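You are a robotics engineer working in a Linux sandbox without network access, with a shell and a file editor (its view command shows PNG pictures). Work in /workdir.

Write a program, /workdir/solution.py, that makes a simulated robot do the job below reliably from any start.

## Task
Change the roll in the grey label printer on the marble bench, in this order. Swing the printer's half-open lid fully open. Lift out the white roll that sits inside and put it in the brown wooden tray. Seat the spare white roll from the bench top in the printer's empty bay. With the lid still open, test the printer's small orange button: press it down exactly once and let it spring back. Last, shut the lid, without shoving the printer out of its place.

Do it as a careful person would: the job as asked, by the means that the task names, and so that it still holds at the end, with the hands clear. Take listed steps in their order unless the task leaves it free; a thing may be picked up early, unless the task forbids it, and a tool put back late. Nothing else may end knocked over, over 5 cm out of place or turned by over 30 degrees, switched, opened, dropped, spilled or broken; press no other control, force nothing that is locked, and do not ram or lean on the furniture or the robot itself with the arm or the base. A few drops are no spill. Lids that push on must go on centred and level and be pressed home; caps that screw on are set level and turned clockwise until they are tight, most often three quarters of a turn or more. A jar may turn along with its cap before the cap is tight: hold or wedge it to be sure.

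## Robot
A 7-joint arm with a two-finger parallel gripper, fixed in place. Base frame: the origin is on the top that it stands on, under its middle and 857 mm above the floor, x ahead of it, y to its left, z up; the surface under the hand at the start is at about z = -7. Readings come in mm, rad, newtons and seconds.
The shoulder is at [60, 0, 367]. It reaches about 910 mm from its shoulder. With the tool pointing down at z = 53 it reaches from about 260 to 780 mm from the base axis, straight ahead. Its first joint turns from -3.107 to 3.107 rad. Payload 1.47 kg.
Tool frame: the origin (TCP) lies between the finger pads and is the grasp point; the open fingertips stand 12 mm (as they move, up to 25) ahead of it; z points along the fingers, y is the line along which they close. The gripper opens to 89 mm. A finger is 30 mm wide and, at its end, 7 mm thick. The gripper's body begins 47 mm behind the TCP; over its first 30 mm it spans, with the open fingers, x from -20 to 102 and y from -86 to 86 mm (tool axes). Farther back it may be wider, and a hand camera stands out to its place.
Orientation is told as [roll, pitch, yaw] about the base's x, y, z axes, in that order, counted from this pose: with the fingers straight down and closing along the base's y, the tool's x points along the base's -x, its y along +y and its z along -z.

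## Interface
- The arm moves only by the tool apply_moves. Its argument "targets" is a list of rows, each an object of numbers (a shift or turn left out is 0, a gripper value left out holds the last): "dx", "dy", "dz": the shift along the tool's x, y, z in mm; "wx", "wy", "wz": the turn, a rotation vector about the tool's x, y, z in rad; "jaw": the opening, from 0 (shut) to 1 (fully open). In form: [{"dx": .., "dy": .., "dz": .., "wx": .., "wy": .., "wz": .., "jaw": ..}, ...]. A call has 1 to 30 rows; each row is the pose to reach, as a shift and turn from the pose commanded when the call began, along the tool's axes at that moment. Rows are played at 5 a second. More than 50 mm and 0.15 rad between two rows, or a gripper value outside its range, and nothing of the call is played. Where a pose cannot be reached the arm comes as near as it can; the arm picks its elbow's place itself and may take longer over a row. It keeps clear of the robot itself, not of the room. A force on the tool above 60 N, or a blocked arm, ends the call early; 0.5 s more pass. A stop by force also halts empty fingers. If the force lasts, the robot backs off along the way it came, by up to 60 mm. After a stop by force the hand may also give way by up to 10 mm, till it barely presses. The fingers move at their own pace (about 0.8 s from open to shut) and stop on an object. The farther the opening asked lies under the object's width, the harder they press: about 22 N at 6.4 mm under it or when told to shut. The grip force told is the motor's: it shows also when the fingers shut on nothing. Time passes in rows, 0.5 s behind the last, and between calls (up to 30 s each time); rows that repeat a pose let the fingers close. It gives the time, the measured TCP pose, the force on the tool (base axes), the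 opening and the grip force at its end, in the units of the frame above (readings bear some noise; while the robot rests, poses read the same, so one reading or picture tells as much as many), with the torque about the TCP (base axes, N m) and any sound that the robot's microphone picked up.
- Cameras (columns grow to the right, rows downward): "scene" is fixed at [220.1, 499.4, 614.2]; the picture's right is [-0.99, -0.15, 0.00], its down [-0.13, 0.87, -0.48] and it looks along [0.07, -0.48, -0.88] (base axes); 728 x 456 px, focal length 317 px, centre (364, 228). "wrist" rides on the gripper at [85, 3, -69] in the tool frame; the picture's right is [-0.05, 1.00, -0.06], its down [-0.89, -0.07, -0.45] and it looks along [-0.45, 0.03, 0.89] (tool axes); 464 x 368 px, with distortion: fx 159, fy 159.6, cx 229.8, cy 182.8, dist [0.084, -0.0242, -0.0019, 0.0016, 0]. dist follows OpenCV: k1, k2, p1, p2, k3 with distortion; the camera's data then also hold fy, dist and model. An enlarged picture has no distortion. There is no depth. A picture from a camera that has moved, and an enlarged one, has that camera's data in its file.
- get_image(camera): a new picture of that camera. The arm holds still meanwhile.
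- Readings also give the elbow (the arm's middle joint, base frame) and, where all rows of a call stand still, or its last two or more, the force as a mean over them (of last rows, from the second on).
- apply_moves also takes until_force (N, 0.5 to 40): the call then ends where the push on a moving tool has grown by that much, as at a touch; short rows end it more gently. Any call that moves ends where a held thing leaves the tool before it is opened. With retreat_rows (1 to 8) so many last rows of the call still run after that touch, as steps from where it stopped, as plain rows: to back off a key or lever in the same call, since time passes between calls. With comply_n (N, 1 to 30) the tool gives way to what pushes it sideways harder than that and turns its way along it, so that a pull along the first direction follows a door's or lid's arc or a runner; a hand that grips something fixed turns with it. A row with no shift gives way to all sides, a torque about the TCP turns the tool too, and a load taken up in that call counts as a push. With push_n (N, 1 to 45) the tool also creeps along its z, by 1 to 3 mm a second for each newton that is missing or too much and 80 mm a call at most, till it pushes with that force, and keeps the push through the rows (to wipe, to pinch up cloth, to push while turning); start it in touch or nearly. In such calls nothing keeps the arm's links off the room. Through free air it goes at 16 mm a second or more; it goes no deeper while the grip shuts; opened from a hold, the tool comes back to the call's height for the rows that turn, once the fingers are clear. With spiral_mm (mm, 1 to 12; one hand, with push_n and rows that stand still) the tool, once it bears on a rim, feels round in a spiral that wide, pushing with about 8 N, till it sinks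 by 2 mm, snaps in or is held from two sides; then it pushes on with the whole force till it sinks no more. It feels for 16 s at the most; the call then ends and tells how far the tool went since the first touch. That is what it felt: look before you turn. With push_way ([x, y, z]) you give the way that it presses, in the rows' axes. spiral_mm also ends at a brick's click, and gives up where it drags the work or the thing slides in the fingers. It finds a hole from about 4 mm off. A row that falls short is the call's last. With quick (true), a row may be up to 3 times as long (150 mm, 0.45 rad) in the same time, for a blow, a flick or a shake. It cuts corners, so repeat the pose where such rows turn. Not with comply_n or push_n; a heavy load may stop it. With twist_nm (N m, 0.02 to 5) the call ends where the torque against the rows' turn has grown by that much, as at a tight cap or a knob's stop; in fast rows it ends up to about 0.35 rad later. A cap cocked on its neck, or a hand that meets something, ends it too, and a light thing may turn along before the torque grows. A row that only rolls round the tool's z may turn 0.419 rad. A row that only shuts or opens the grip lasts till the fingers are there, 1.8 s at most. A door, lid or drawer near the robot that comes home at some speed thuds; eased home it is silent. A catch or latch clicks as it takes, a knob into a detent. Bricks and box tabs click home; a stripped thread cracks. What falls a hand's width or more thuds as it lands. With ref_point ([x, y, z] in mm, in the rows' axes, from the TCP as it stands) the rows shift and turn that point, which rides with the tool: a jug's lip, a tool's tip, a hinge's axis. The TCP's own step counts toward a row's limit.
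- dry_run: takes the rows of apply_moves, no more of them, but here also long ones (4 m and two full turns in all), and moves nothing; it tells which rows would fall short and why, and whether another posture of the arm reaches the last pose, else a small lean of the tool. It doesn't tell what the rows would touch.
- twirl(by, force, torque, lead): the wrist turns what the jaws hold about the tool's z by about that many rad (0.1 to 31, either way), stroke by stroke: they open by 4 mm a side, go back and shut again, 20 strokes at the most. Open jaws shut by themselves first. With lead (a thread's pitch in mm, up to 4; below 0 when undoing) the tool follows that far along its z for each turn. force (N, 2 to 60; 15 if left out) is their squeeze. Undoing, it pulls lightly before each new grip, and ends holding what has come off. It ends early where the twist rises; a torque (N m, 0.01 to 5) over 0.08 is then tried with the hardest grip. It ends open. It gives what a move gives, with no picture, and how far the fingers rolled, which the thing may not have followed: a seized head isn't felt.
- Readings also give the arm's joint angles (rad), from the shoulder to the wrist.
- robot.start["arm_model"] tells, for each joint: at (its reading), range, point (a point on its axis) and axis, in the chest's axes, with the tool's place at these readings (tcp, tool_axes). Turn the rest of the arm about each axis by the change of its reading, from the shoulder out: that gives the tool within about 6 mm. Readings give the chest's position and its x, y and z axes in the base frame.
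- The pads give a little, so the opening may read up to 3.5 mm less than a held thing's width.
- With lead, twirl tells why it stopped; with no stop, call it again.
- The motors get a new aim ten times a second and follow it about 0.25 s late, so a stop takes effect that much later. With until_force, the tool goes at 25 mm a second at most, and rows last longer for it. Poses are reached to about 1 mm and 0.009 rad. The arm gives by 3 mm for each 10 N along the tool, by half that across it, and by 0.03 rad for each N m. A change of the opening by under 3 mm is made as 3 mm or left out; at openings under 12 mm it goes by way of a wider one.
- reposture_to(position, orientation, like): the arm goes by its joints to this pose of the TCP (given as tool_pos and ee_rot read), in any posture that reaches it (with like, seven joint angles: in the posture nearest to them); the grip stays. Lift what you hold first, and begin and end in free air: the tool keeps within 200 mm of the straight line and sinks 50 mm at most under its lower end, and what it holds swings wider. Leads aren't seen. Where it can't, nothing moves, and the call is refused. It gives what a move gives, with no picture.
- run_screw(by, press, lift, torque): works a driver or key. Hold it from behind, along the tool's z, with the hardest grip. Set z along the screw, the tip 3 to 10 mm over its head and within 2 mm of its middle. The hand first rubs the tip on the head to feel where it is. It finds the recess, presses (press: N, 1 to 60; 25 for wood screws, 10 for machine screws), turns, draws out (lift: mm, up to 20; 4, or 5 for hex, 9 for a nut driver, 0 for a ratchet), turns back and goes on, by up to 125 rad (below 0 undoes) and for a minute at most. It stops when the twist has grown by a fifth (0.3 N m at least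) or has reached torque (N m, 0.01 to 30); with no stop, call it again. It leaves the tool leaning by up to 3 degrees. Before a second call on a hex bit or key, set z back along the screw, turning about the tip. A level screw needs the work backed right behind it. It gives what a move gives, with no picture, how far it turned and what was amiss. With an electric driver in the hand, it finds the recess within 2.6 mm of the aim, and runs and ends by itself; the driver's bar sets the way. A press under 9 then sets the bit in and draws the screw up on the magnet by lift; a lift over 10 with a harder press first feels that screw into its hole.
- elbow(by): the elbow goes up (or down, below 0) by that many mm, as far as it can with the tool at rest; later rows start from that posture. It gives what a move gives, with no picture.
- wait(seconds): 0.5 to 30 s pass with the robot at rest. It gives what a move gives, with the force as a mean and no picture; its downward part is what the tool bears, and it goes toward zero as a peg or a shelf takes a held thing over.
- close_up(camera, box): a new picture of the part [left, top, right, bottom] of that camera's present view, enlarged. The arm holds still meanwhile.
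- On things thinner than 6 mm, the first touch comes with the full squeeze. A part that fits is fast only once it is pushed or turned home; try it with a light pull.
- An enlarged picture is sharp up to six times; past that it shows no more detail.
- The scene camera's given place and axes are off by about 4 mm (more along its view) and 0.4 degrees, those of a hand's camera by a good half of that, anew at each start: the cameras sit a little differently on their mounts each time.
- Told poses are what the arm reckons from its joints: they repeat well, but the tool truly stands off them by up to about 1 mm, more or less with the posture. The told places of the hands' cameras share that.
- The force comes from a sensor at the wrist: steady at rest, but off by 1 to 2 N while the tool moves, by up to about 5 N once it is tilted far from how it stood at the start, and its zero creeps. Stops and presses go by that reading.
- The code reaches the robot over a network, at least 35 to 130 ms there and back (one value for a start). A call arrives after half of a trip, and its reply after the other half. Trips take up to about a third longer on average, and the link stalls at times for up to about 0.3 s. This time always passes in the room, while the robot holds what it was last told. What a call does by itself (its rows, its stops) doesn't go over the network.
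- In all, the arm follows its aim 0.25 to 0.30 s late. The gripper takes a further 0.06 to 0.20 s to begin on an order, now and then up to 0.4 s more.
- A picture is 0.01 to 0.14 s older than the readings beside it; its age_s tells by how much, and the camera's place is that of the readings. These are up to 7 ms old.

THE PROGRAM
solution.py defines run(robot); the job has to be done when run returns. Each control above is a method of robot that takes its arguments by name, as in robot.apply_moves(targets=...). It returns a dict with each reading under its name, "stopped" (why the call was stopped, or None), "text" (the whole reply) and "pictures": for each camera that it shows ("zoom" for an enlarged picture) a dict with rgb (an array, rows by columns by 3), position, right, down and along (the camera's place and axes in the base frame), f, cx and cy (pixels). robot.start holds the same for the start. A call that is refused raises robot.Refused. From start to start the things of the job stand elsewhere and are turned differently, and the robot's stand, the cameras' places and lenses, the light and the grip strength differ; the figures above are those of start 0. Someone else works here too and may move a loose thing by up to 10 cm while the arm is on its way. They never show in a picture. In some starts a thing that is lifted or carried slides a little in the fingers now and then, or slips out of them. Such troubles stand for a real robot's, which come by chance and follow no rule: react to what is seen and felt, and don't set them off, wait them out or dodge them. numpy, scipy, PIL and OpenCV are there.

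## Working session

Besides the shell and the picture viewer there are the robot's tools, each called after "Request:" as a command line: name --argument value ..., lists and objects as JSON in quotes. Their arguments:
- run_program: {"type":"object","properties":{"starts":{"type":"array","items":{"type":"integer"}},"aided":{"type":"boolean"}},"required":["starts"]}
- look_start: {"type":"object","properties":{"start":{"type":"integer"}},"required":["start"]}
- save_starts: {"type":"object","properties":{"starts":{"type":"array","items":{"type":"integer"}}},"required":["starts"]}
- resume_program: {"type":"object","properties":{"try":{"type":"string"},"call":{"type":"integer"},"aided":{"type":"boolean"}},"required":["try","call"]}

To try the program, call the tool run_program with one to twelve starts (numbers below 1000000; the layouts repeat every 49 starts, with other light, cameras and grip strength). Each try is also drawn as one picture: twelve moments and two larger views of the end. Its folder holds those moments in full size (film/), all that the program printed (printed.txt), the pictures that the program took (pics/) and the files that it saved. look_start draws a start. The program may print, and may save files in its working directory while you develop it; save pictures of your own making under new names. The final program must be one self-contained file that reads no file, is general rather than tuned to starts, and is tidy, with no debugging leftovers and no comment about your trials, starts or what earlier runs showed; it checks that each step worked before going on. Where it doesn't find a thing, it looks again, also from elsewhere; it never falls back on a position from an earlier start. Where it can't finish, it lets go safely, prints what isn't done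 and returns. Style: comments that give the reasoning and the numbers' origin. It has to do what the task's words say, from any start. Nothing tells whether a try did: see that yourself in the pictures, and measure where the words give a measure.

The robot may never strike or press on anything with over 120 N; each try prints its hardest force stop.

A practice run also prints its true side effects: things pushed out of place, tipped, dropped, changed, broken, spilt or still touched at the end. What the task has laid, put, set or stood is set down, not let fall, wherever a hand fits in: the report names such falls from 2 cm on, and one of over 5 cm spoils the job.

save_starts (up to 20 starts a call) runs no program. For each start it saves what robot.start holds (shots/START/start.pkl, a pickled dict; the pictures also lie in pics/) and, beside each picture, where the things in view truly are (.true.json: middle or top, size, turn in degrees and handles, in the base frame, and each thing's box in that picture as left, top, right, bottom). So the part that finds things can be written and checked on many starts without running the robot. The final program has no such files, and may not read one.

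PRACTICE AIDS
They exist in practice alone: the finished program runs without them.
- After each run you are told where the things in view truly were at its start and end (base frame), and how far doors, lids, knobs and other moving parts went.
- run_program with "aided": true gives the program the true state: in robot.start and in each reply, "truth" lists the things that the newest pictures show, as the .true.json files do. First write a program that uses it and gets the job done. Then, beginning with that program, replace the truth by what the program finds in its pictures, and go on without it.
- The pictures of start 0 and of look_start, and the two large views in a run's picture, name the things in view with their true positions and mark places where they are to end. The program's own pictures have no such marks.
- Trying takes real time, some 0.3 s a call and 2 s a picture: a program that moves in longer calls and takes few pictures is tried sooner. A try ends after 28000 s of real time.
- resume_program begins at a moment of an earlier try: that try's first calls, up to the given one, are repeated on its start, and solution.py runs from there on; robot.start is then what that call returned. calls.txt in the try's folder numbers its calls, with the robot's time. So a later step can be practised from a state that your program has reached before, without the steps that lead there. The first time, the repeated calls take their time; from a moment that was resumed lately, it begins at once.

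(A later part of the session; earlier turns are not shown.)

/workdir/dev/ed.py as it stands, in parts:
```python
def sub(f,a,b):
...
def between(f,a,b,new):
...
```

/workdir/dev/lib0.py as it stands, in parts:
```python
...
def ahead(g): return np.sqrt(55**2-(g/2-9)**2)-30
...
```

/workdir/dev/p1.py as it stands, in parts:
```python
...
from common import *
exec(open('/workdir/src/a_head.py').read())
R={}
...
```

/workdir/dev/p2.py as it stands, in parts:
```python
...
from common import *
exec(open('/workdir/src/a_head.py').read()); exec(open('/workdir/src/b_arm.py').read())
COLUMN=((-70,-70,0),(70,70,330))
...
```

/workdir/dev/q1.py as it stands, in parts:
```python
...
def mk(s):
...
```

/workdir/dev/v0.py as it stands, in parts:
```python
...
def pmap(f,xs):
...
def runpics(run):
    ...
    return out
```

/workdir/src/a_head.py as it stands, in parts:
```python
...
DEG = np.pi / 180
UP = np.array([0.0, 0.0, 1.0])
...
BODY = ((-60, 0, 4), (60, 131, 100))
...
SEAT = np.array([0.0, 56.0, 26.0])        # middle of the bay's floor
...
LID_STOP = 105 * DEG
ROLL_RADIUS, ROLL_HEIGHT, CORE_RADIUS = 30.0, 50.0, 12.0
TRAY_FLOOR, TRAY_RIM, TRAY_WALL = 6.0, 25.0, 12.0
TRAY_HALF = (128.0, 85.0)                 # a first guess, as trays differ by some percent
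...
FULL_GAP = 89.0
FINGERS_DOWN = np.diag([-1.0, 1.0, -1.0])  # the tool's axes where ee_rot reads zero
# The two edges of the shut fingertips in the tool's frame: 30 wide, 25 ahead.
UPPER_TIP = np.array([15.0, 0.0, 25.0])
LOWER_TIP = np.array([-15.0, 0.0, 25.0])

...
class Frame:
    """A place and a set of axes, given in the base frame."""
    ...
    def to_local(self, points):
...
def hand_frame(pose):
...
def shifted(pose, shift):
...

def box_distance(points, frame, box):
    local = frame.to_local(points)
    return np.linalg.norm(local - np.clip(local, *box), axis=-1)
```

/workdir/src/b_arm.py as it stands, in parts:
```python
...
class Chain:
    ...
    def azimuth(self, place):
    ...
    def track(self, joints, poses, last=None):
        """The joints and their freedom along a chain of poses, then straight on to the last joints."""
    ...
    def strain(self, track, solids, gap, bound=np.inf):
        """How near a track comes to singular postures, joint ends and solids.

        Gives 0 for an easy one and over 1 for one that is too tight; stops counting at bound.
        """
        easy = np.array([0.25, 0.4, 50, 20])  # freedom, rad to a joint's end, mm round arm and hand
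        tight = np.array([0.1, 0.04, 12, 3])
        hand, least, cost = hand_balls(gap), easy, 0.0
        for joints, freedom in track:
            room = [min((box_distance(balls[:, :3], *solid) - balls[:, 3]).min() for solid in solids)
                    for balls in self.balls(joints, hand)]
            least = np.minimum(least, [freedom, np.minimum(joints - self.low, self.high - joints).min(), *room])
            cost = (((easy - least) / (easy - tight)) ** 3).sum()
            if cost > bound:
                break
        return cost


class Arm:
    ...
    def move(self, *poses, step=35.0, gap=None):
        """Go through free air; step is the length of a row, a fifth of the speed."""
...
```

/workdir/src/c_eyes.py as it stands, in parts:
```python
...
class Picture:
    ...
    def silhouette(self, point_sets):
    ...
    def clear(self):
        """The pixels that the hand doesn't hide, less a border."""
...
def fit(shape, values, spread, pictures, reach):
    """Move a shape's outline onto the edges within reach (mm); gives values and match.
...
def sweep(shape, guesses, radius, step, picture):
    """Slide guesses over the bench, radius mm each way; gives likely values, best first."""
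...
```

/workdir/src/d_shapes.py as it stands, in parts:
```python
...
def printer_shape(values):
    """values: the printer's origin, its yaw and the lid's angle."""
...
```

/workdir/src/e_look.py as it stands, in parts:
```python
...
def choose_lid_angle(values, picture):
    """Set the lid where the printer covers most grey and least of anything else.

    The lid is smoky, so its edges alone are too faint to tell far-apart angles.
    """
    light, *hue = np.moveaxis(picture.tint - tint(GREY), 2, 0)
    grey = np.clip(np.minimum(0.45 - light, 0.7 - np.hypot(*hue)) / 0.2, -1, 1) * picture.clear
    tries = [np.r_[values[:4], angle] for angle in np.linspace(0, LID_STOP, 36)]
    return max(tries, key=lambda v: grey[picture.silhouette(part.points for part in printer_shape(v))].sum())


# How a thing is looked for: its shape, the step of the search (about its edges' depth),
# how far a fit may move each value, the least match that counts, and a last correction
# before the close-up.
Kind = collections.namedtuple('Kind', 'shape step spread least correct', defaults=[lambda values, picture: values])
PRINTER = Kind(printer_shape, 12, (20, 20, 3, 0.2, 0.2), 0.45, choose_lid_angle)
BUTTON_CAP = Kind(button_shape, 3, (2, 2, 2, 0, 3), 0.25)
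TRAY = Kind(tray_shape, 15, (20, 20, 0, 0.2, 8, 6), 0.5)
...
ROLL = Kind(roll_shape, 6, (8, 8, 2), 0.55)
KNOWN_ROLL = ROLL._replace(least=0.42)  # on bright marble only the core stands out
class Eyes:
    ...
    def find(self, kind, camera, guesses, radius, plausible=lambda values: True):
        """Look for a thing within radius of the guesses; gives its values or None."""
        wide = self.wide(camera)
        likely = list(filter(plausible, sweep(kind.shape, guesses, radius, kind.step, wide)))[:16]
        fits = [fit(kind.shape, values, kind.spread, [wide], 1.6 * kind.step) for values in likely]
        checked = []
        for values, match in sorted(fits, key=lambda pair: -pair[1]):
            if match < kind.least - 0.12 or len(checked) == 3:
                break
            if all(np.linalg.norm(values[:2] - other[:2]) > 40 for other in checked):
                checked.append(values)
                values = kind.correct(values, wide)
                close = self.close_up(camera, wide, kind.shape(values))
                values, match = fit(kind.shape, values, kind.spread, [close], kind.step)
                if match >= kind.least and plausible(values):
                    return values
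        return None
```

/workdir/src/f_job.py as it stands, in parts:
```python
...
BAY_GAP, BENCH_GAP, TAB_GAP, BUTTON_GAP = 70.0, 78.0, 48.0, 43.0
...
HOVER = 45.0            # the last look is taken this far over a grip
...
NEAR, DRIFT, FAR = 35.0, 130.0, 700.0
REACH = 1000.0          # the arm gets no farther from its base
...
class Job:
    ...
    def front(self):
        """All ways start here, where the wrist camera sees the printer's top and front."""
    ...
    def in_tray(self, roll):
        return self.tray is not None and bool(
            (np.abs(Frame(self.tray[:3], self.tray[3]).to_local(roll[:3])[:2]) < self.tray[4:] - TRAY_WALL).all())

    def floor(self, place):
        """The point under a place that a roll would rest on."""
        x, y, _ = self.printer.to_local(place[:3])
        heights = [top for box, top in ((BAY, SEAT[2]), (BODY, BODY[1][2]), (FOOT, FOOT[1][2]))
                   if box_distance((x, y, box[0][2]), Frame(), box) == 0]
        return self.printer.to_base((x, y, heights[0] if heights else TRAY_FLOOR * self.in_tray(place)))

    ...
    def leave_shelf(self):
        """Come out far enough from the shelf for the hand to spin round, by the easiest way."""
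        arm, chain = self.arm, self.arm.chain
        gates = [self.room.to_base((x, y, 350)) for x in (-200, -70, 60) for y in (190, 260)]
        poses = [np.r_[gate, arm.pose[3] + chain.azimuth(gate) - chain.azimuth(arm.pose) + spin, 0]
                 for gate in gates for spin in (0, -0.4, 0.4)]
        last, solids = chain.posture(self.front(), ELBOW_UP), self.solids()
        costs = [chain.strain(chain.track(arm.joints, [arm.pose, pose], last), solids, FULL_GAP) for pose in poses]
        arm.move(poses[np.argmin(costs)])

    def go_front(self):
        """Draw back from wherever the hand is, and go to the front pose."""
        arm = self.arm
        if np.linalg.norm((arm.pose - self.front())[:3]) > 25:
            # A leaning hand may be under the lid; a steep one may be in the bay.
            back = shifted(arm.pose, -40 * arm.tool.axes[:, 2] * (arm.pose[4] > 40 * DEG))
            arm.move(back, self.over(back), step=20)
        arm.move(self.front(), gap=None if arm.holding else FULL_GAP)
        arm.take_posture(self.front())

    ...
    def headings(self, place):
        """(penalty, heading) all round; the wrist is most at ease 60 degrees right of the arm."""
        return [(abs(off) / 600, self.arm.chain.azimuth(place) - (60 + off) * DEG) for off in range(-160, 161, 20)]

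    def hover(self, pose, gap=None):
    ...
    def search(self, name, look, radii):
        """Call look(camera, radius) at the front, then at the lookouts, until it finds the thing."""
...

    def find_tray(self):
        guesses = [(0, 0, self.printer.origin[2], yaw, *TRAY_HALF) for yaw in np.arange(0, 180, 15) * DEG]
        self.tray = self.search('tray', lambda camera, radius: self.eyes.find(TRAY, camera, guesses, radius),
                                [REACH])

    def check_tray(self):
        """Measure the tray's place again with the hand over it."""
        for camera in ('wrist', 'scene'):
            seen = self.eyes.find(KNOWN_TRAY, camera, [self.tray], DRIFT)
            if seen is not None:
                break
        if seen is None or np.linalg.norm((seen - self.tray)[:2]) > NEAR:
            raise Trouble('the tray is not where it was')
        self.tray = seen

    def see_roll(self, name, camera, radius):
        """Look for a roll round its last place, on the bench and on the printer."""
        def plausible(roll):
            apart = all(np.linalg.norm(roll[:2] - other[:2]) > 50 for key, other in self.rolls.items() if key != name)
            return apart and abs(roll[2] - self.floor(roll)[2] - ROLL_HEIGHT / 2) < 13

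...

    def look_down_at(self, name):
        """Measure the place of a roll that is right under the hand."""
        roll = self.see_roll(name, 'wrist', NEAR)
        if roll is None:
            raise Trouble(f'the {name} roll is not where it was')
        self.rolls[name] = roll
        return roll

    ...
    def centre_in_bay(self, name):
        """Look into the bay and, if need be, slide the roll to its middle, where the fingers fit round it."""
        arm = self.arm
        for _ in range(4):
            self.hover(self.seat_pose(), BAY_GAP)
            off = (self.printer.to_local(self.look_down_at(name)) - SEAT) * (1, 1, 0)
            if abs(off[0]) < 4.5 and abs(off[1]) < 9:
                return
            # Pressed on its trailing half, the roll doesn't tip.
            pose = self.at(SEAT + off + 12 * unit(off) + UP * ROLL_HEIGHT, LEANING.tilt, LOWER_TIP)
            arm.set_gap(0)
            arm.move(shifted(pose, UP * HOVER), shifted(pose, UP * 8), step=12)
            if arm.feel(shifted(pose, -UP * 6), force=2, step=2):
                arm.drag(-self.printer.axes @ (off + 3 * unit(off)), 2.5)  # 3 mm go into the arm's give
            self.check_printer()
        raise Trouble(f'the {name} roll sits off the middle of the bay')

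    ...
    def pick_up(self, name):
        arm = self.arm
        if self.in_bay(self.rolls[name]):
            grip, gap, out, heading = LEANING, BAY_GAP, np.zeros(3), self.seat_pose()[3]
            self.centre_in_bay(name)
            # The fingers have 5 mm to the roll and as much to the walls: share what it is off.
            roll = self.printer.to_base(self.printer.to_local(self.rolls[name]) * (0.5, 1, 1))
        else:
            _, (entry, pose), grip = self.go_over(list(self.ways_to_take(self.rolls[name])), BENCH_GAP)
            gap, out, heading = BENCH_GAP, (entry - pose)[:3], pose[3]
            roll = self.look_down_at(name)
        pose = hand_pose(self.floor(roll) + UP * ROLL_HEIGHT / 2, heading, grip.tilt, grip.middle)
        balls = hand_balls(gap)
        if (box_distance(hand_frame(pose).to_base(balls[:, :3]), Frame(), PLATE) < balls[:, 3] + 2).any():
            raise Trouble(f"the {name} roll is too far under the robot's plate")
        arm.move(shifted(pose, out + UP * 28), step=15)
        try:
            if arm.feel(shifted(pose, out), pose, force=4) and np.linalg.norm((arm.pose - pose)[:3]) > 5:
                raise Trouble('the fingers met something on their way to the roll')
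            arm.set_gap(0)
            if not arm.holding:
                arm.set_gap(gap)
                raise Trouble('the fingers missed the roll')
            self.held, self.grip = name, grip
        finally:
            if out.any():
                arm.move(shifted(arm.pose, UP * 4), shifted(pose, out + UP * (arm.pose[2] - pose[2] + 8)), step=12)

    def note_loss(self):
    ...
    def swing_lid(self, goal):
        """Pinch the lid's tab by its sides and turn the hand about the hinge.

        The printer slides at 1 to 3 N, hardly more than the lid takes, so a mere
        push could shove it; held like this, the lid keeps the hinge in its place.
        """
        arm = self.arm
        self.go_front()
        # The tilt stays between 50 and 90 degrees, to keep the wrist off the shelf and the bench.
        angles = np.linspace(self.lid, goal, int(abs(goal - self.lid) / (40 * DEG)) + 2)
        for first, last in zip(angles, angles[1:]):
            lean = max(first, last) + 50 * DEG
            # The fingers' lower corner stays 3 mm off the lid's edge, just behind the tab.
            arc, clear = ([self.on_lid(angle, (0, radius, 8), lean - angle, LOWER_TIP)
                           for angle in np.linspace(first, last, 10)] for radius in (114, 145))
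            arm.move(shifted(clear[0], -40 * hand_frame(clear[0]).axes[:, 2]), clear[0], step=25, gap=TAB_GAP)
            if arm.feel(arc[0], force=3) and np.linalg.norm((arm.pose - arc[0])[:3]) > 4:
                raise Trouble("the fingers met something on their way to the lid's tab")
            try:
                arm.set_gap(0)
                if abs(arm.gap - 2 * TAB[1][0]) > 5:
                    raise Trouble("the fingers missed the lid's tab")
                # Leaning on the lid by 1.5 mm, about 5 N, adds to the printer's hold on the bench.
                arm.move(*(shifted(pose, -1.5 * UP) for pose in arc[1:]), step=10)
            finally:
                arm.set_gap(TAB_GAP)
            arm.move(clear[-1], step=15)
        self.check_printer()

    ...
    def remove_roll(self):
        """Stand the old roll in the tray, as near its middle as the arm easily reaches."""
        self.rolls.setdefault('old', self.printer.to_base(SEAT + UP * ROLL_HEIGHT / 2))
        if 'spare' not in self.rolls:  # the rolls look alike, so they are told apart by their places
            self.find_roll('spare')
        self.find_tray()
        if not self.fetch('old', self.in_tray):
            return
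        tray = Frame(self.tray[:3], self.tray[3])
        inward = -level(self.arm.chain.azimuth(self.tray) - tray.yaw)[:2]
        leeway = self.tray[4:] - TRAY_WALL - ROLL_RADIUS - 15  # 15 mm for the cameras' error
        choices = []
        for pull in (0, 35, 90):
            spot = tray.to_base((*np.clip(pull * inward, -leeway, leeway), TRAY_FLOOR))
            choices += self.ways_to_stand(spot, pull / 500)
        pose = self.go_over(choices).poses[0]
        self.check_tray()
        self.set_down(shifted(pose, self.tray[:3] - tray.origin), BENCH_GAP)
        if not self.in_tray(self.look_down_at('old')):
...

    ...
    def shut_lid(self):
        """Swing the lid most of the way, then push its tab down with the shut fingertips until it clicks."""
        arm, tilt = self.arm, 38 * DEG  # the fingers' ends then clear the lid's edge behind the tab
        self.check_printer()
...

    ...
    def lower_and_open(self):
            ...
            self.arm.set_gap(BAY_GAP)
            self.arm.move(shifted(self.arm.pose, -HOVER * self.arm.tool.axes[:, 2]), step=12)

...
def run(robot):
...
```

```bash
cd /workdir/dev && python3 - <<'E'
from ed import *
sub('a_head.py',"""# The two edges of the shut fingertips in the tool's frame: 30 wide, 25 ahead.
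UPPER_TIP = np.array([15.0, 0.0, 25.0])
""","""# The lower edge of the shut fingertips in the tool's frame: they are 30 wide and 25 ahead.
""")
sub('b_arm.py',"""            least = np.minimum(least, [freedom, np.minimum(joints - self.low, self.high - joints).min(), *room])
""","""            to_end = np.minimum(joints - self.low, self.high - joints).min()
            least = np.minimum(least, [freedom, to_end, *room])
""")
between('e_look.py',"    tries = [np.r_[values[:4], angle]","PRINTER = Kind",'''    tries = [np.r_[values[:4], angle] for angle in np.linspace(0, LID_STOP, 36)]
    masks = (picture.silhouette(part.points for part in printer_shape(tried)) for tried in tries)
    return tries[np.argmax([grey[mask].sum() for mask in masks])]


# How a thing is looked for: its shape, the step of the search (about its edges' depth),
# how far a fit may move each value, the least match that counts (a thing in plain view
# gives about 0.9), and a last correction before the close-up.
Kind = collections.namedtuple('Kind', 'shape step spread least correct', defaults=[None])
''')
sub('e_look.py',"                values = kind.correct(values, wide)\n","                if kind.correct:\n                    values = kind.correct(values, wide)\n")
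between('f_job.py',"        return self.tray is not None and bool(","    def floor",'''        if self.tray is None:
            return False
        off = Frame(self.tray[:3], self.tray[3]).to_local(roll[:3])[:2]
        return bool((np.abs(off) < self.tray[4:] - TRAY_WALL).all())

''')
sub('f_job.py',"""        costs = [chain.strain(chain.track(arm.joints, [arm.pose, pose], last), solids, FULL_GAP) for pose in poses]
        arm.move(poses[np.argmin(costs)])
""","""        tracks = (chain.track(arm.joints, [arm.pose, pose], last) for pose in poses)
        arm.move(poses[np.argmin([chain.strain(track, solids, FULL_GAP) for track in tracks])])
""")
sub('f_job.py',"""        return [(abs(off) / 600, self.arm.chain.azimuth(place) - (60 + off) * DEG) for off in range(-160, 161, 20)]
""","""        easiest = self.arm.chain.azimuth(place) - 60 * DEG
        return [(abs(off) / 600, easiest - off * DEG) for off in range(-160, 161, 20)]
""")
between('f_job.py',"    def find_tray(self):","    def check_tray",'''    def see_tray(self, camera, radius):
        guesses = [(0, 0, self.printer.origin[2], yaw, *TRAY_HALF) for yaw in np.arange(0, 180, 15) * DEG]
        return self.eyes.find(TRAY, camera, guesses, radius)

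''')
sub('f_job.py',"        self.find_tray()\n","        self.tray = self.search('tray', self.see_tray, [REACH])\n")
between('f_job.py',"        def plausible(roll):","    def look_down_at",'''        def plausible(roll):  # it rests on something, and is not the other roll
            resting = abs(roll[2] - self.floor(roll)[2] - ROLL_HEIGHT / 2) < SEAT[2] / 2
            return resting and all(np.linalg.norm((roll - other)[:2]) > 50 for other in others)

        others = [roll for key, roll in self.rolls.items() if key != name]
        x, y = self.rolls.get(name, self.front())[:2]
        z = self.printer.origin[2] + ROLL_HEIGHT / 2
        guesses = [(x, y, z + height) for height in (0, SEAT[2], BODY[1][2])]
        return self.eyes.find(KNOWN_ROLL if radius == NEAR else ROLL, camera, guesses, radius, plausible)

''')
sub('f_job.py','"""Look into the bay and, if need be, slide the roll to its middle, where the fingers fit round it."""','"""Look into the bay and, if need be, slide the roll to the middle, where the fingers fit."""')
sub('f_job.py',"""                arm.move(shifted(arm.pose, UP * 4), shifted(pose, out + UP * (arm.pose[2] - pose[2] + 8)), step=12)
""","""                raised = shifted(arm.pose, UP * 4)
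                arm.move(raised, np.r_[shifted(pose, out)[:2], raised[2] + 4, pose[3:]], step=12)
""")
sub('f_job.py',"""            arm.move(shifted(clear[0], -40 * hand_frame(clear[0]).axes[:, 2]), clear[0], step=25, gap=TAB_GAP)
""","""            arm.move(drawn_back(clear[0], 40), clear[0], step=25, gap=TAB_GAP)
""")
sub('f_job.py',"back = shifted(arm.pose, -40 * arm.tool.axes[:, 2] * (arm.pose[4] > 40 * DEG))","back = drawn_back(arm.pose, 40 if arm.pose[4] > 40 * DEG else 0)")
sub('f_job.py',"shifted(self.arm.pose, -HOVER * self.arm.tool.axes[:, 2])","drawn_back(self.arm.pose, HOVER)")
sub('a_head.py',"def box_distance",'''def drawn_back(pose, length):
    return shifted(pose, -length * hand_frame(pose).axes[:, 2])


def box_distance''')
sub('f_job.py','"""Swing the lid most of the way, then push its tab down with the shut fingertips until it clicks."""','"""Swing the lid most of the way, then push its tab down with shut fingers until it clicks."""')
E
cd /workdir; bash build.sh debug; awk 'length>108{print FILENAME":"FNR": "$0}' src/[a-f]_*.py
cd dev; cat > v13.py <<'E'
from q1 import *
np.set_printoptions(precision=2, suppress=True, linewidth=200)
def one(run):
    P=runpics(run); i=[i for i,(p,m) in enumerate(P) if 'zoom' in m['name'] and m['tag']=='printer_shape'][-3]; p,w=P[i][0],P[i-1][0]
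    j=mk(int(run.split('start')[1])%49)[0]; v=fit(printer_shape,np.r_[j.printer.origin,j.printer.yaw,LID_STOP],PRINTER.spread,[p],12)[0]
    K=BUTTON_CAP; g=sweep(K.shape,[(*v[:4],3.5)],0,K.step,w)[0]; b,s=fit(K.shape,g,K.spread,[w],1.6*K.step); c,t=fit(K.shape,b,K.spread,[p],K.step)
    return b[4],s,c[4],t
A=np.array(pmap(one,sys.argv[1:])); print(A.min(0),A.mean(0),A.std(0))
E
python3 v13.py $(cd ../runs; ls -d 02[1234]_*)
```

```text
[4.05 0.34 4.44 0.6 ] [4.57 0.67 5.   0.87] [0.19 0.13 0.19 0.1 ]
```

Request:
run_program --starts '[36,37,38,55,57,65,68,71,76,83]' --aided true

```text
start 36: the program ran to its end; ended at 248 s after 205 calls; force stops 0; side effects: none; picture: runs/025_start36/film.png
truly, at the start (base frame, mm): label printer lid middle [648.0, 96.0, 140.0], turned to 49.7 degrees (shut 0.0, open 105.0); label roll middle [631.0, 113.0, 42.0], turned -135.0 degrees; amenity tray top [610.0, 538.0, -4.0], turned 46.0 degrees; label roll middle [495.0, 281.0, 16.0], turned 25.0 degrees
truly, at the end (base frame, mm): label printer lid middle [632.0, 115.0, 99.0], turned to -0.0 degrees (shut 0.0, open 105.0); label roll middle [609.0, 536.0, 21.0], turned -85.0 degrees; amenity tray top [610.0, 538.0, -4.0], turned 46.0 degrees; print button middle [552.0, 145.0, 66.0], slid to -0.0 (shut 0.0, open 3.0); label printer middle [605.0, 143.0, 41.0], turned -135.0 degrees; wrapped jasmine soap middle [327.0, 44.0, 0.0], turned -106.0 degrees; label printer cord middle [752.0, 18.0, 38.0]; amenity tray middle [610.0, 538.0, 2.0], turned 46.0 degrees; mini shampoo bottle middle [398.0, -102.0, 32.0], turned -150.0 degrees; toothbrush charger middle [846.0, 173.0, 21.0], turned -135.0 degrees; label printer plug middle [812.0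, -56.0, 161.0], turned -135.0 degrees; spares drawer middle [324.0, 269.0, -188.0], slid to 0.0 (shut 0.0, open 336.0); steriliser box start button middle [880.0, 360.0, 25.0], slid to -0.0 (shut 0.0, open 3.0); toothbrush charger plug middle [926.0, 56.0, 161.0], turned -135.0 degrees
truly, parts that move: label printer lid turns from 0 (shut) to 105 (open) degrees: 49.7 at the start, 0 to 105 on the way, -0 at the end; print button slides from 0 (shut) to 3 (open) mm: -0 at the start, -0 to 3 on the way, -0 at the end; spares drawer slides from 0 (shut) to 336 (open) mm: 0 at the start, 0 to 0 on the way, 0 at the end; steriliser box start button slides from 0 (shut) to 3 (open) mm: -0 at the start, -0 to -0 on the way, -0 at the end; steriliser box lid turns from 0 (shut) to 105 (open) degrees: -0 at the start, -0 to -0 on the way, -0 at the end; battery drawer slides from 0 (shut) to 336 (open) mm: 0 at the start, 0 to 0 on the way, 0 at the end
The roll is changed, the button tested and the lid shut.

start 37: the program ran to its end; ended at 256 s after 227 calls; force stops 0; side effects: none; picture: runs/025_start37/film.png
truly, at the start (base frame, mm): label printer lid middle [655.0, 51.0, 145.0], turned to 45.0 degrees (shut 0.0, open 105.0); label roll middle [641.0, 66.0, 49.0], turned -138.0 degrees; amenity tray top [472.0, 451.0, 5.0], turned 177.0 degrees; label roll middle [365.0, 254.0, 23.0], turned -128.0 degrees; toothpaste tube middle [497.0, -242.0, 537.0], turned -125.0 degrees; toothpaste tube middle [550.0, -193.0, 537.0], turned -137.0 degrees; toothpaste tube middle [598.0, -148.0, 537.0], turned -157.0 degrees; toothpaste tube middle [540.0, -285.0, 537.0], turned -137.0 degrees; toothpaste tube middle [587.0, -237.0,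 537.0], turned -135.0 degrees; hand cream tube middle [342.0, -378.0, 537.0], turned -154.0 degrees; hand cream tube middle [435.0, -377.0, 537.0], turned -152.0 degrees; toothpaste tube middle [642.0, -192.0, 537.0], turned -149.0 degrees; hand cream tube middle [386.0, -425.0, 537.0], turned -125.0 degrees; sun cream tube middle [295.0, -426.0, 537.0], turned -139.0 degrees; sun cream tube middle [335.0, -469.0, 537.0], turned -154.0 degrees; sun cream tube middle [243.0, -472.0, 537.0], turned -124.0 degrees
truly, at the end (base frame, mm): label printer lid middle [641.0, 65.0, 106.0], turned to -0.0 degrees (shut 0.0, open 105.0); label roll middle [470.0, 451.0, 30.0], turned -102.0 degrees; print button middle [563.0, 99.0, 73.0], slid to -0.0 (shut 0.0, open 3.0); label printer middle [616.0, 94.0, 48.0], turned -139.0 degrees; amenity tray middle [472.0, 451.0, 11.0], turned 177.0 degrees; label printer cord middle [757.0, -37.0, 44.0]; wrapped jasmine soap middle [325.0, -73.0, 7.0], turned 95.0 degrees; toothbrush charger middle [858.0, 117.0, 29.0], turned -138.0 degrees; mini shampoo bottle middle [381.0, -158.0, 41.0], turned 152.0 degrees; label printer plug middle [815.0, -111.0, 168.0], turned -138.0 degrees; spares drawer middle [340.0, 234.0, -181.0], slid to 0.0 (shut 0.0, open 336.0); steriliser box start button middle [900.0, 302.0, 33.0], slid to -0.0 (shut 0.0, open 3.0); toothbrush charger plug middle [934.0, -4.0, 168.0], turned -138.0 degrees
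truly, parts that move: label printer lid turns from 0 (shut) to 105 (open) degrees: 45 at the start, -0 to 105 on the way, -0 at the end; print button slides from 0 (shut) to 3 (open) mm: -0 at the start, -0 to 3 on the way, -0 at the end; spares drawer slides from 0 (shut) to 336 (open) mm: 0 at the start, 0 to 0 on the way, 0 at the end; steriliser box start button slides from 0 (shut) to 3 (open) mm: -0 at the start, -0 to -0 on the way, -0 at the end; steriliser box lid turns from 0 (shut) to 105 (open) degrees: -0 at the start, -0 to -0 on the way, -0 at the end; battery drawer slides from 0 (shut) to 336 (open) mm: 0 at the start, 0 to 0 on the way, 0 at the end
seat_spare: the spare roll is not where it was
The roll is changed, the button tested and the lid shut.

start 38: the program ran to its end; ended at 263 s after 226 calls; force stops 0; side effects: none; picture: runs/025_start38/film.png
truly, at the start (base frame, mm): label printer lid middle [583.0, 187.0, 139.0], turned to 45.0 degrees (shut 0.0, open 105.0); label roll middle [567.0, 200.0, 43.0], turned -130.0 degrees; amenity tray top [473.0, 722.0, -2.0], turned 7.0 degrees; label roll middle [366.0, 180.0, 17.0], turned 22.0 degrees; print button middle [484.0, 223.0, 67.0], slid to -0.0 (shut 0.0, open 3.0); toothpaste tube middle [553.0, -17.0, 529.0], turned -149.0 degrees; toothpaste tube middle [512.0, -69.0, 529.0], turned -129.0 degrees; label printer middle [537.0, 226.0, 42.0], turned -130.0 degrees; mini lotion bottle middle [784.0, 264.0, 510.0], turned -154.0 degrees; mini lotion bottle middle [823.0, 306.0, 510.0], turned -129.0 degrees; label printer plug middle [764.0, 48.0, 162.0], turned -130.0 degrees; label printer cord middle [696.0, 115.0, 39.0]
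truly, at the end (base frame, mm): label printer lid middle [566.0, 199.0, 101.0], turned to -0.0 degrees (shut 0.0, open 105.0); label roll middle [454.0, 691.0, 23.0], turned -49.0 degrees; amenity tray top [473.0, 722.0, -2.0], turned 7.0 degrees; print button middle [485.0, 223.0, 67.0], slid to -0.0 (shut 0.0, open 3.0); label printer middle [537.0, 225.0, 42.0], turned -132.0 degrees; label printer cord middle [695.0, 113.0, 39.0]; wrapped jasmine soap middle [202.0, 71.0, 2.0], turned -78.0 degrees; toothbrush charger middle [776.0, 280.0, 23.0], turned -130.0 degrees; spares drawer middle [247.0, 326.0, -187.0], slid to 0.0 (shut 0.0, open 336.0); mini shampoo bottle middle [335.0, -70.0, 30.0], turned -147.0 degrees; steriliser box start button middle [792.0, 468.0, 27.0], slid to -0.0 (shut 0.0, open 3.0); toothbrush charger plug middle [867.0, 170.0, 162.0], turned -130.0 degrees
truly, parts that move: label printer lid turns from 0 (shut) to 105 (open) degrees: 45 at the start, 0 to 105 on the way, -0 at the end; print button slides from 0 (shut) to 3 (open) mm: -0 at the start, -0 to 3 on the way, -0 at the end; spares drawer slides from 0 (shut) to 336 (open) mm: 0 at the start, 0 to 0 on the way, 0 at the end; steriliser box start button slides from 0 (shut) to 3 (open) mm: -0 at the start, -0 to -0 on the way, -0 at the end; battery drawer slides from 0 (shut) to 336 (open) mm: 0 at the start, 0 to 0 on the way, 0 at the end; battery charger contact cover turns from 0 (shut) to 105 (open) degrees: -0 at the start, -0 to -0 on the way, -0 at the end
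seat_spare: stopped in row 4: the held thing left the tool; the commanded pose is now the measured one
The roll is changed, the button tested and the lid shut.

start 55: the program ran to its end; ended at 253 s after 204 calls; force stops 0; side effects: none; picture: runs/025_start55/film.png
truly, at the start (base frame, mm): label printer lid middle [627.0, 128.0, 144.0], turned to 52.7 degrees (shut 0.0, open 105.0); label roll middle [607.0, 145.0, 44.0], turned -131.0 degrees; amenity tray top [476.0, 549.0, 0.0], turned 163.0 degrees; label roll middle [252.0, 108.0, 18.0], turned 29.0 degrees; hand cream tube middle [454.0, -228.0, 528.0], turned -134.0 degrees; toothpaste tube middle [501.0, -178.0, 528.0], turned -118.0 degrees; hand cream tube middle [456.0, -320.0, 528.0], turned -145.0 degrees; hand cream tube middle [502.0, -268.0, 528.0], turned -113.0 degrees; sun cream tube middle [323.0, -386.0, 528.0], turned -132.0 degrees; toothpaste tube middle [548.0, -123.0, 528.0], turned -130.0 degrees; hand cream tube middle [413.0, -373.0, 528.0], turned -118.0 degrees; toothpaste tube middle [549.0, -215.0, 528.0], turned -130.0 degrees; sun cream tube middle [277.0, -437.0, 528.0], turned -117.0 degrees; toothpaste tube middle [590.0, -162.0, 528.0], turned -128.0 degrees; toothpaste tube middle [590.0, -72.0, 528.0], turned -150.0 degrees; sun cream tube middle [322.0, -478.0, 528.0], turned -119.0 degrees
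truly, at the end (base frame, mm): label printer lid middle [607.0, 146.0, 101.0], turned to -0.0 degrees (shut 0.0, open 105.0); label roll middle [467.0, 553.0, 25.0], turned -97.0 degrees; print button middle [525.0, 168.0, 68.0], slid to -0.0 (shut 0.0, open 3.0); label printer middle [577.0, 171.0, 43.0], turned -130.0 degrees; wrapped jasmine soap middle [315.0, -5.0, 2.0], turned 11.0 degrees; amenity tray middle [476.0, 549.0, 7.0], turned 163.0 degrees; label printer cord middle [735.0, 59.0, 40.0]; toothbrush charger middle [816.0, 222.0, 24.0], turned -131.0 degrees; mini shampoo bottle middle [373.0, -98.0, 33.0], turned -108.0 degrees; label printer plug middle [801.0, -9.0, 163.0], turned -131.0 degrees; spares drawer middle [288.0, 275.0, -186.0], slid to 0.0 (shut 0.0, open 336.0); steriliser box start button middle [835.0, 411.0, 27.0], slid to -0.0 (shut 0.0, open 3.0); toothbrush charger plug middle [906.0, 112.0, 163.0], turned -131.0 degrees
truly, parts that move: label printer lid turns from 0 (shut) to 105 (open) degrees: 52.7 at the start, -0 to 105 on the way, -0 at the end; print button slides from 0 (shut) to 3 (open) mm: -0 at the start, -0 to 3 on the way, -0 at the end; spares drawer slides from 0 (shut) to 336 (open) mm: 0 at the start, 0 to 0 on the way, 0 at the end; steriliser box start button slides from 0 (shut) to 3 (open) mm: -0 at the start, -0 to -0 on the way, -0 at the end; steriliser box lid turns from 0 (shut) to 105 (open) degrees: -0 at the start, -0 to -0 on the way, -0 at the end; battery drawer slides from 0 (shut) to 336 (open) mm: 0 at the start, 0 to 0 on the way, 0 at the end; battery charger contact cover turns from 0 (shut) to 105 (open) degrees: -0 at the start, -0 to -0 on the way, -0 at the end; travel drawer slides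 from 0 (shut) to 336 (open) mm: 0 at the start, 0 to 0 on the way, 0 at the end
find_printer: a pose was out of reach
The roll is changed, the button tested and the lid shut.

start 57: the program ran to its end; ended at 235 s after 198 calls; force stops 0; side effects: none; picture: runs/025_start57/film.png
truly, at the start (base frame, mm): label printer lid middle [588.0, 22.0, 148.0], turned to 53.1 degrees (shut 0.0, open 105.0); label roll middle [571.0, 42.0, 48.0], turned -139.0 degrees; amenity tray top [590.0, 513.0, 2.0], turned -160.0 degrees; label roll middle [345.0, 34.0, 22.0], turned 131.0 degrees; print button middle [492.0, 77.0, 72.0], slid to -0.0 (shut 0.0, open 3.0); toothpaste tube middle [523.0, -171.0, 537.0], turned -158.0 degrees
truly, at the end (base frame, mm): label printer lid middle [571.0, 40.0, 105.0], turned to -0.0 degrees (shut 0.0, open 105.0); label roll middle [588.0, 511.0, 27.0], turned -107.0 degrees; amenity tray top [590.0, 513.0, 2.0], turned -160.0 degrees; print button middle [494.0, 75.0, 72.0], slid to -0.0 (shut 0.0, open 3.0); label printer middle [546.0, 70.0, 47.0], turned -139.0 degrees; label printer cord middle [685.0, -64.0, 43.0]; toothbrush charger middle [789.0, 88.0, 27.0], turned -139.0 degrees; wrapped jasmine soap middle [204.0, -74.0, 5.0], turned -145.0 degrees; label printer plug middle [741.0, -139.0, 167.0], turned -139.0 degrees; spares drawer middle [274.0, 216.0, -183.0], slid to 0.0 (shut 0.0, open 336.0); amenity tray middle [590.0, 513.0, 9.0], turned -160.0 degrees; steriliser box start button middle [835.0, 272.0, 31.0], slid to -0.0 (shut 0.0, open 3.0); mini shampoo bottle middle [242.0, -190.0, 39.0], turned -130.0 degrees; toothbrush charger plug middle [862.0, -34.0, 167.0], turned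 -139.0 degrees
truly, parts that move: label printer lid turns from 0 (shut) to 105 (open) degrees: 53.1 at the start, -0 to 105 on the way, -0 at the end; print button slides from 0 (shut) to 3 (open) mm: -0 at the start, -0 to 3 on the way, -0 at the end; steriliser box start button slides from 0 (shut) to 3 (open) mm: -0 at the start, -0 to -0 on the way, -0 at the end; spares drawer slides from 0 (shut) to 336 (open) mm: 0 at the start, 0 to 0 on the way, 0 at the end; steriliser box lid turns from 0 (shut) to 105 (open) degrees: -0 at the start, -0 to -0 on the way, -0 at the end; battery drawer slides from 0 (shut) to 336 (open) mm: 0 at the start, 0 to 0 on the way, 0 at the end
The roll is changed, the button tested and the lid shut.

start 65: the program ran to its end; ended at 293 s after 234 calls; force stops 0; side effects: none; picture: runs/025_start65/film.png
truly, at the start (base frame, mm): label printer lid middle [584.0, 51.0, 139.0], turned to 38.2 degrees (shut 0.0, open 105.0); label roll middle [575.0, 62.0, 48.0], turned -141.0 degrees; amenity tray top [594.0, 555.0, 3.0], turned -76.0 degrees; label roll middle [217.0, 197.0, 22.0], turned -2.0 degrees; print button middle [498.0, 101.0, 72.0], slid to -0.0 (shut 0.0, open 3.0); label printer middle [550.0, 94.0, 47.0], turned -141.0 degrees; mini lotion bottle middle [799.0, 83.0, 517.0], turned -165.0 degrees
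truly, at the end (base frame, mm): label printer lid middle [577.0, 62.0, 105.0], turned to -0.0 degrees (shut 0.0, open 105.0); label roll middle [597.0, 556.0, 28.0], turned -83.0 degrees; print button middle [500.0, 100.0, 72.0], slid to -0.0 (shut 0.0, open 3.0); label printer middle [552.0, 93.0, 47.0], turned -141.0 degrees; label printer cord middle [686.0, -47.0, 43.0]; mini shampoo bottle middle [308.0, -122.0, 37.0], turned -138.0 degrees; toothbrush charger middle [795.0, 100.0, 27.0], turned -141.0 degrees; label printer plug middle [738.0, -125.0, 167.0], turned -141.0 degrees; spares drawer middle [285.0, 248.0, -182.0], slid to 0.0 (shut 0.0, open 336.0); wrapped jasmine soap middle [178.0, -67.0, 7.0], turned -105.0 degrees; steriliser box start button middle [847.0, 282.0, 31.0], slid to -0.0 (shut 0.0, open 3.0); amenity tray middle [594.0, 555.0, 9.0], turned -76.0 degrees; toothbrush charger plug middle [863.0, -25.0, 167.0], turned -141.0 degrees
truly, parts that move: label printer lid turns from 0 (shut) to 105 (open) degrees: 38.2 at the start, -0 to 105 on the way, -0 at the end; print button slides from 0 (shut) to 3 (open) mm: -0 at the start, -0 to 3 on the way, -0 at the end; spares drawer slides from 0 (shut) to 336 (open) mm: 0 at the start, 0 to 0 on the way, 0 at the end; steriliser box start button slides from 0 (shut) to 3 (open) mm: -0 at the start, -0 to -0 on the way, -0 at the end; steriliser box lid turns from 0 (shut) to 105 (open) degrees: -0 at the start, -0 to -0 on the way, -0 at the end; battery drawer slides from 0 (shut) to 336 (open) mm: 0 at the start, 0 to 0 on the way, 0 at the end
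The roll is changed, the button tested and the lid shut.

start 68: the program ran to its end; ended at 290 s after 256 calls; force stops 0; side effects: none; picture: runs/025_start68/film.png
truly, at the start (base frame, mm): label printer lid middle [617.0, 144.0, 137.0], turned to 42.3 degrees (shut 0.0, open 105.0); label roll middle [604.0, 156.0, 43.0], turned -133.0 degrees; amenity tray top [487.0, 558.0, -2.0], turned -139.0 degrees; label roll middle [189.0, 205.0, 17.0], turned 150.0 degrees; print button middle [522.0, 183.0, 67.0], slid to -0.0 (shut 0.0, open 3.0); toothpaste tube middle [579.0, -60.0, 527.0], turned -152.0 degrees; mini lotion bottle middle [823.0, 210.0, 515.0], turned -157.0 degrees; toothpaste tube middle [627.0, -101.0, 527.0], turned -145.0 degrees; mini lotion bottle middle [864.0, 250.0, 515.0], turned -132.0 degrees; label printer middle [574.0, 183.0, 42.0], turned -133.0 degrees; mini lotion bottle middle [875.0, 160.0, 515.0], turned -136.0 degrees; mini lotion bottle middle [901.0, 295.0, 515.0], turned -119.0 degrees
truly, at the end (base frame, mm): label printer lid middle [604.0, 155.0, 100.0], turned to -0.0 degrees (shut 0.0, open 105.0); label roll middle [483.0, 556.0, 23.0], turned -91.0 degrees; print button middle [523.0, 182.0, 67.0], slid to -0.0 (shut 0.0, open 3.0); label printer middle [576.0, 182.0, 42.0], turned -133.0 degrees; amenity tray middle [487.0, 558.0, 5.0], turned -139.0 degrees; label printer cord middle [728.0, 64.0, 38.0]; toothbrush charger middle [816.0, 226.0, 23.0], turned -133.0 degrees; label printer plug middle [792.0, -5.0, 162.0], turned -133.0 degrees; spares drawer middle [290.0, 298.0, -187.0], slid to 0.0 (shut 0.0, open 336.0); wrapped jasmine soap middle [251.0, -37.0, 1.0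], turned -119.0 degrees; mini shampoo bottle middle [338.0, -104.0, 35.0], turned 154.0 degrees; steriliser box start button middle [841.0, 413.0, 27.0], slid to -0.0 (shut 0.0, open 3.0); toothbrush charger plug middle [901.0, 112.0, 162.0], turned -133.0 degrees
truly, parts that move: label printer lid turns from 0 (shut) to 105 (open) degrees: 42.3 at the start, -0 to 105 on the way, -0 at the end; print button slides from 0 (shut) to 3 (open) mm: -0 at the start, -0 to 3 on the way, -0 at the end; spares drawer slides from 0 (shut) to 336 (open) mm: 0 at the start, 0 to 0 on the way, 0 at the end; steriliser box start button slides from 0 (shut) to 3 (open) mm: -0 at the start, -0 to -0 on the way, -0 at the end; steriliser box lid turns from 0 (shut) to 105 (open) degrees: -0 at the start, -0 to -0 on the way, -0 at the end; battery drawer slides from 0 (shut) to 336 (open) mm: 0 at the start, 0 to 0 on the way, 0 at the end
seat_spare: stopped in row 7: the held thing left the tool; the commanded pose is now the measured one
seat_spare: the spare roll is not where it was
The roll is changed, the button tested and the lid shut.

start 71: the program ran to its end; ended at 276 s after 246 calls; force stops 0; side effects: none; picture: runs/025_start71/film.png
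truly, at the start (base frame, mm): label printer lid middle [608.0, 104.0, 134.0], turned to 38.4 degrees (shut 0.0, open 105.0); label roll middle [597.0, 115.0, 43.0], turned -133.0 degrees; amenity tray top [456.0, 426.0, -2.0], turned 118.0 degrees; label roll middle [362.0, 55.0, 17.0], turned 66.0 degrees; print button middle [516.0, 142.0, 67.0], slid to -0.0 (shut 0.0, open 3.0); toothpaste tube middle [570.0, -101.0, 528.0], turned -153.0 degrees; toothpaste tube middle [618.0, -143.0, 528.0], turned -145.0 degrees; toothpaste tube middle [567.0, -191.0, 528.0], turned -131.0 degrees; hand cream tube middle [427.0, -251.0, 528.0], turned -137.0 degrees; mini shampoo bottle middle [354.0, -68.0, 35.0], turned -157.0 degrees; hand cream tube middle [426.0, -343.0, 528.0], turned -148.0 degrees; hand cream tube middle [333.0, -351.0, 528.0], turned -149.0 degrees; label printer middle [568.0, 142.0, 42.0], turned -133.0 degrees; mini lotion bottle middle [817.0, 166.0, 515.0], turned -158.0 degrees; label printer plug middle [784.0, -49.0, 162.0], turned -133.0 degrees
truly, at the end (base frame, mm): label printer lid middle [600.0, 116.0, 100.0], turned to -0.0 degrees (shut 0.0, open 105.0); label roll middle [455.0, 428.0, 23.0], turned -110.0 degrees; amenity tray top [456.0, 426.0, -2.0], turned 118.0 degrees; print button middle [519.0, 142.0, 67.0], slid to -0.0 (shut 0.0, open 3.0); label printer middle [571.0, 142.0, 42.0], turned -133.0 degrees; amenity tray middle [456.0, 426.0, 5.0], turned 118.0 degrees; mini shampoo bottle middle [354.0, -68.0, 35.0], turned -157.0 degrees; label printer cord middle [723.0, 23.0, 38.0]; toothbrush charger middle [810.0, 182.0, 22.0], turned -133.0 degrees; label printer plug middle [784.0, -49.0, 162.0], turned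 -133.0 degrees; wrapped jasmine soap middle [246.0, -75.0, 1.0], turned -67.0 degrees; spares drawer middle [285.0, 259.0, -188.0], slid to 0.0 (shut 0.0, open 336.0); steriliser box start button middle [837.0, 370.0, 26.0], slid to -0.0 (shut 0.0, open 3.0); toothbrush charger plug middle [895.0, 68.0, 162.0], turned -133.0 degrees
truly, parts that move: label printer lid turns from 0 (shut) to 105 (open) degrees: 38.4 at the start, -0 to 105 on the way, -0 at the end; print button slides from 0 (shut) to 3 (open) mm: -0 at the start, -0 to 3 on the way, -0 at the end; spares drawer slides from 0 (shut) to 336 (open) mm: 0 at the start, 0 to 0 on the way, 0 at the end; steriliser box start button slides from 0 (shut) to 3 (open) mm: -0 at the start, -0 to -0 on the way, -0 at the end; battery drawer slides from 0 (shut) to 336 (open) mm: 0 at the start, 0 to 0 on the way, 0 at the end
seat_spare: the spare roll is not where it was
The roll is changed, the button tested and the lid shut.

start 76: the program ran to its end; ended at 252 s after 203 calls; force stops 0; side effects: none; picture: runs/025_start76/film.png
truly, at the start (base frame, mm): label printer lid middle [612.0, 24.0, 141.0], turned to 45.0 degrees (shut 0.0, open 105.0); label roll middle [598.0, 39.0, 45.0], turned -135.0 degrees; amenity tray top [446.0, 460.0, 1.0], turned 68.0 degrees; label roll middle [455.0, 17.0, 19.0], turned 72.0 degrees; print button middle [517.0, 69.0, 69.0], slid to -0.0 (shut 0.0, open 3.0)
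truly, at the end (base frame, mm): label printer lid middle [600.0, 39.0, 103.0], turned to -0.0 degrees (shut 0.0, open 105.0); label roll middle [444.0, 453.0, 26.0], turned -100.0 degrees; amenity tray top [446.0, 460.0, 1.0], turned 68.0 degrees; print button middle [520.0, 69.0, 69.0], slid to -0.0 (shut 0.0, open 3.0); label printer middle [573.0, 67.0, 44.0], turned -135.0 degrees; label printer cord middle [720.0, -58.0, 41.0]; amenity tray middle [446.0, 460.0, 7.0], turned 68.0 degrees; wrapped jasmine soap middle [297.0, -125.0, 3.0], turned -87.0 degrees; toothbrush charger middle [813.0, 99.0, 25.0], turned -135.0 degrees; label printer plug middle [779.0, -131.0, 164.0], turned -135.0 degrees; steriliser box start button middle [846.0, 285.0, 29.0], slid to -0.0 (shut 0.0, open 3.0); mini shampoo bottle middle [308.0, -212.0, 39.0], turned -173.0 degrees; toothbrush middle [789.0, 407.0, 2.0], turned -133.0 degrees; toothbrush charger plug middle [893.0, -19.0, 164.0], turned -135.0 degrees
truly, parts that move: label printer lid turns from 0 (shut) to 105 (open) degrees: 45 at the start, -0 to 105 on the way, -0 at the end; print button slides from 0 (shut) to 3 (open) mm: -0 at the start, -0 to 3 on the way, -0 at the end; steriliser box start button slides from 0 (shut) to 3 (open) mm: -0 at the start, -0 to -0 on the way, -0 at the end; steriliser box lid turns from 0 (shut) to 105 (open) degrees: -0 at the start, -0 to -0 on the way, -0 at the end
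The roll is changed, the button tested and the lid shut.

start 83: the program ran to its end; ended at 358 s after 291 calls; force stops 0; side effects: none; picture: runs/025_start83/film.png
truly, at the start (base frame, mm): label printer lid middle [173.0, -525.0, 143.0], turned to 52.3 degrees (shut 0.0, open 105.0); label roll middle [189.0, -505.0, 43.0], turned 141.0 degrees; amenity tray top [748.0, -438.0, -1.0], turned -41.0 degrees; label roll middle [218.0, -58.0, 17.0], turned -91.0 degrees; label printer bay top [189.0, -505.0, 18.0], turned 141.0 degrees; toothpaste tube middle [-138.0, -412.0, 532.0], turned 154.0 degrees; toothpaste tube middle [-81.0, -456.0, 532.0], turned 142.0 degrees; hand cream tube middle [-190.0, -366.0, 532.0], turned 138.0 degrees; toothpaste tube middle [-28.0, -496.0, 532.0], turned 122.0 degrees; toothpaste tube middle [-173.0, -461.0, 532.0], turned 142.0 degrees; toothpaste tube middle [-118.0, -500.0, 532.0], turned 144.0 degrees; hand cream tube middle [-227.0, -416.0, 532.0], turned 159.0 degrees; toothpaste tube middle [-66.0, -547.0, 532.0], turned 130.0 degrees; hand cream tube middle [-281.0, -372.0, 532.0], turned 127.0 degrees; hand cream tube middle [-297.0, -281.0, 532.0], turned 126.0 degrees; hand cream tube middle [-336.0, -331.0, 532.0], turned 155.0 degrees
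truly, at the end (base frame, mm): label printer lid middle [190.0, -506.0, 101.0], turned to -0.0 degrees (shut 0.0, open 105.0); label roll middle [717.0, -418.0, 24.0], turned -163.0 degrees; print button middle [212.0, -424.0, 67.0], slid to -0.0 (shut 0.0, open 3.0); label printer middle [215.0, -476.0, 42.0], turned 140.0 degrees; label printer cord middle [106.0, -636.0, 39.0]; toothbrush charger middle [274.0, -711.0, 23.0], turned 141.0 degrees; wrapped jasmine soap middle [-12.0, -173.0, 1.0], turned 128.0 degrees; mini shampoo bottle middle [-71.0, -272.0, 33.0], turned 87.0 degrees; steriliser box start button middle [463.0, -723.0, 27.0], slid to -0.0 (shut 0.0, open 3.0); comb middle [517.0, -681.0, -5.0], turned 142.0 degrees
truly, parts that move: label printer lid turns from 0 (shut) to 105 (open) degrees: 52.3 at the start, -0 to 105 on the way, -0 at the end; print button slides from 0 (shut) to 3 (open) mm: -0 at the start, -0 to 3 on the way, -0 at the end; steriliser box start button slides from 0 (shut) to 3 (open) mm: -0 at the start, -0 to -0 on the way, -0 at the end; steriliser box lid turns from 0 (shut) to 105 (open) degrees: -0 at the start, -0 to -0 on the way, -0 at the end
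remove_roll: the hand cannot get there
remove_roll: the tray is not in sight
The roll is changed, the button tested and the lid shut.
```

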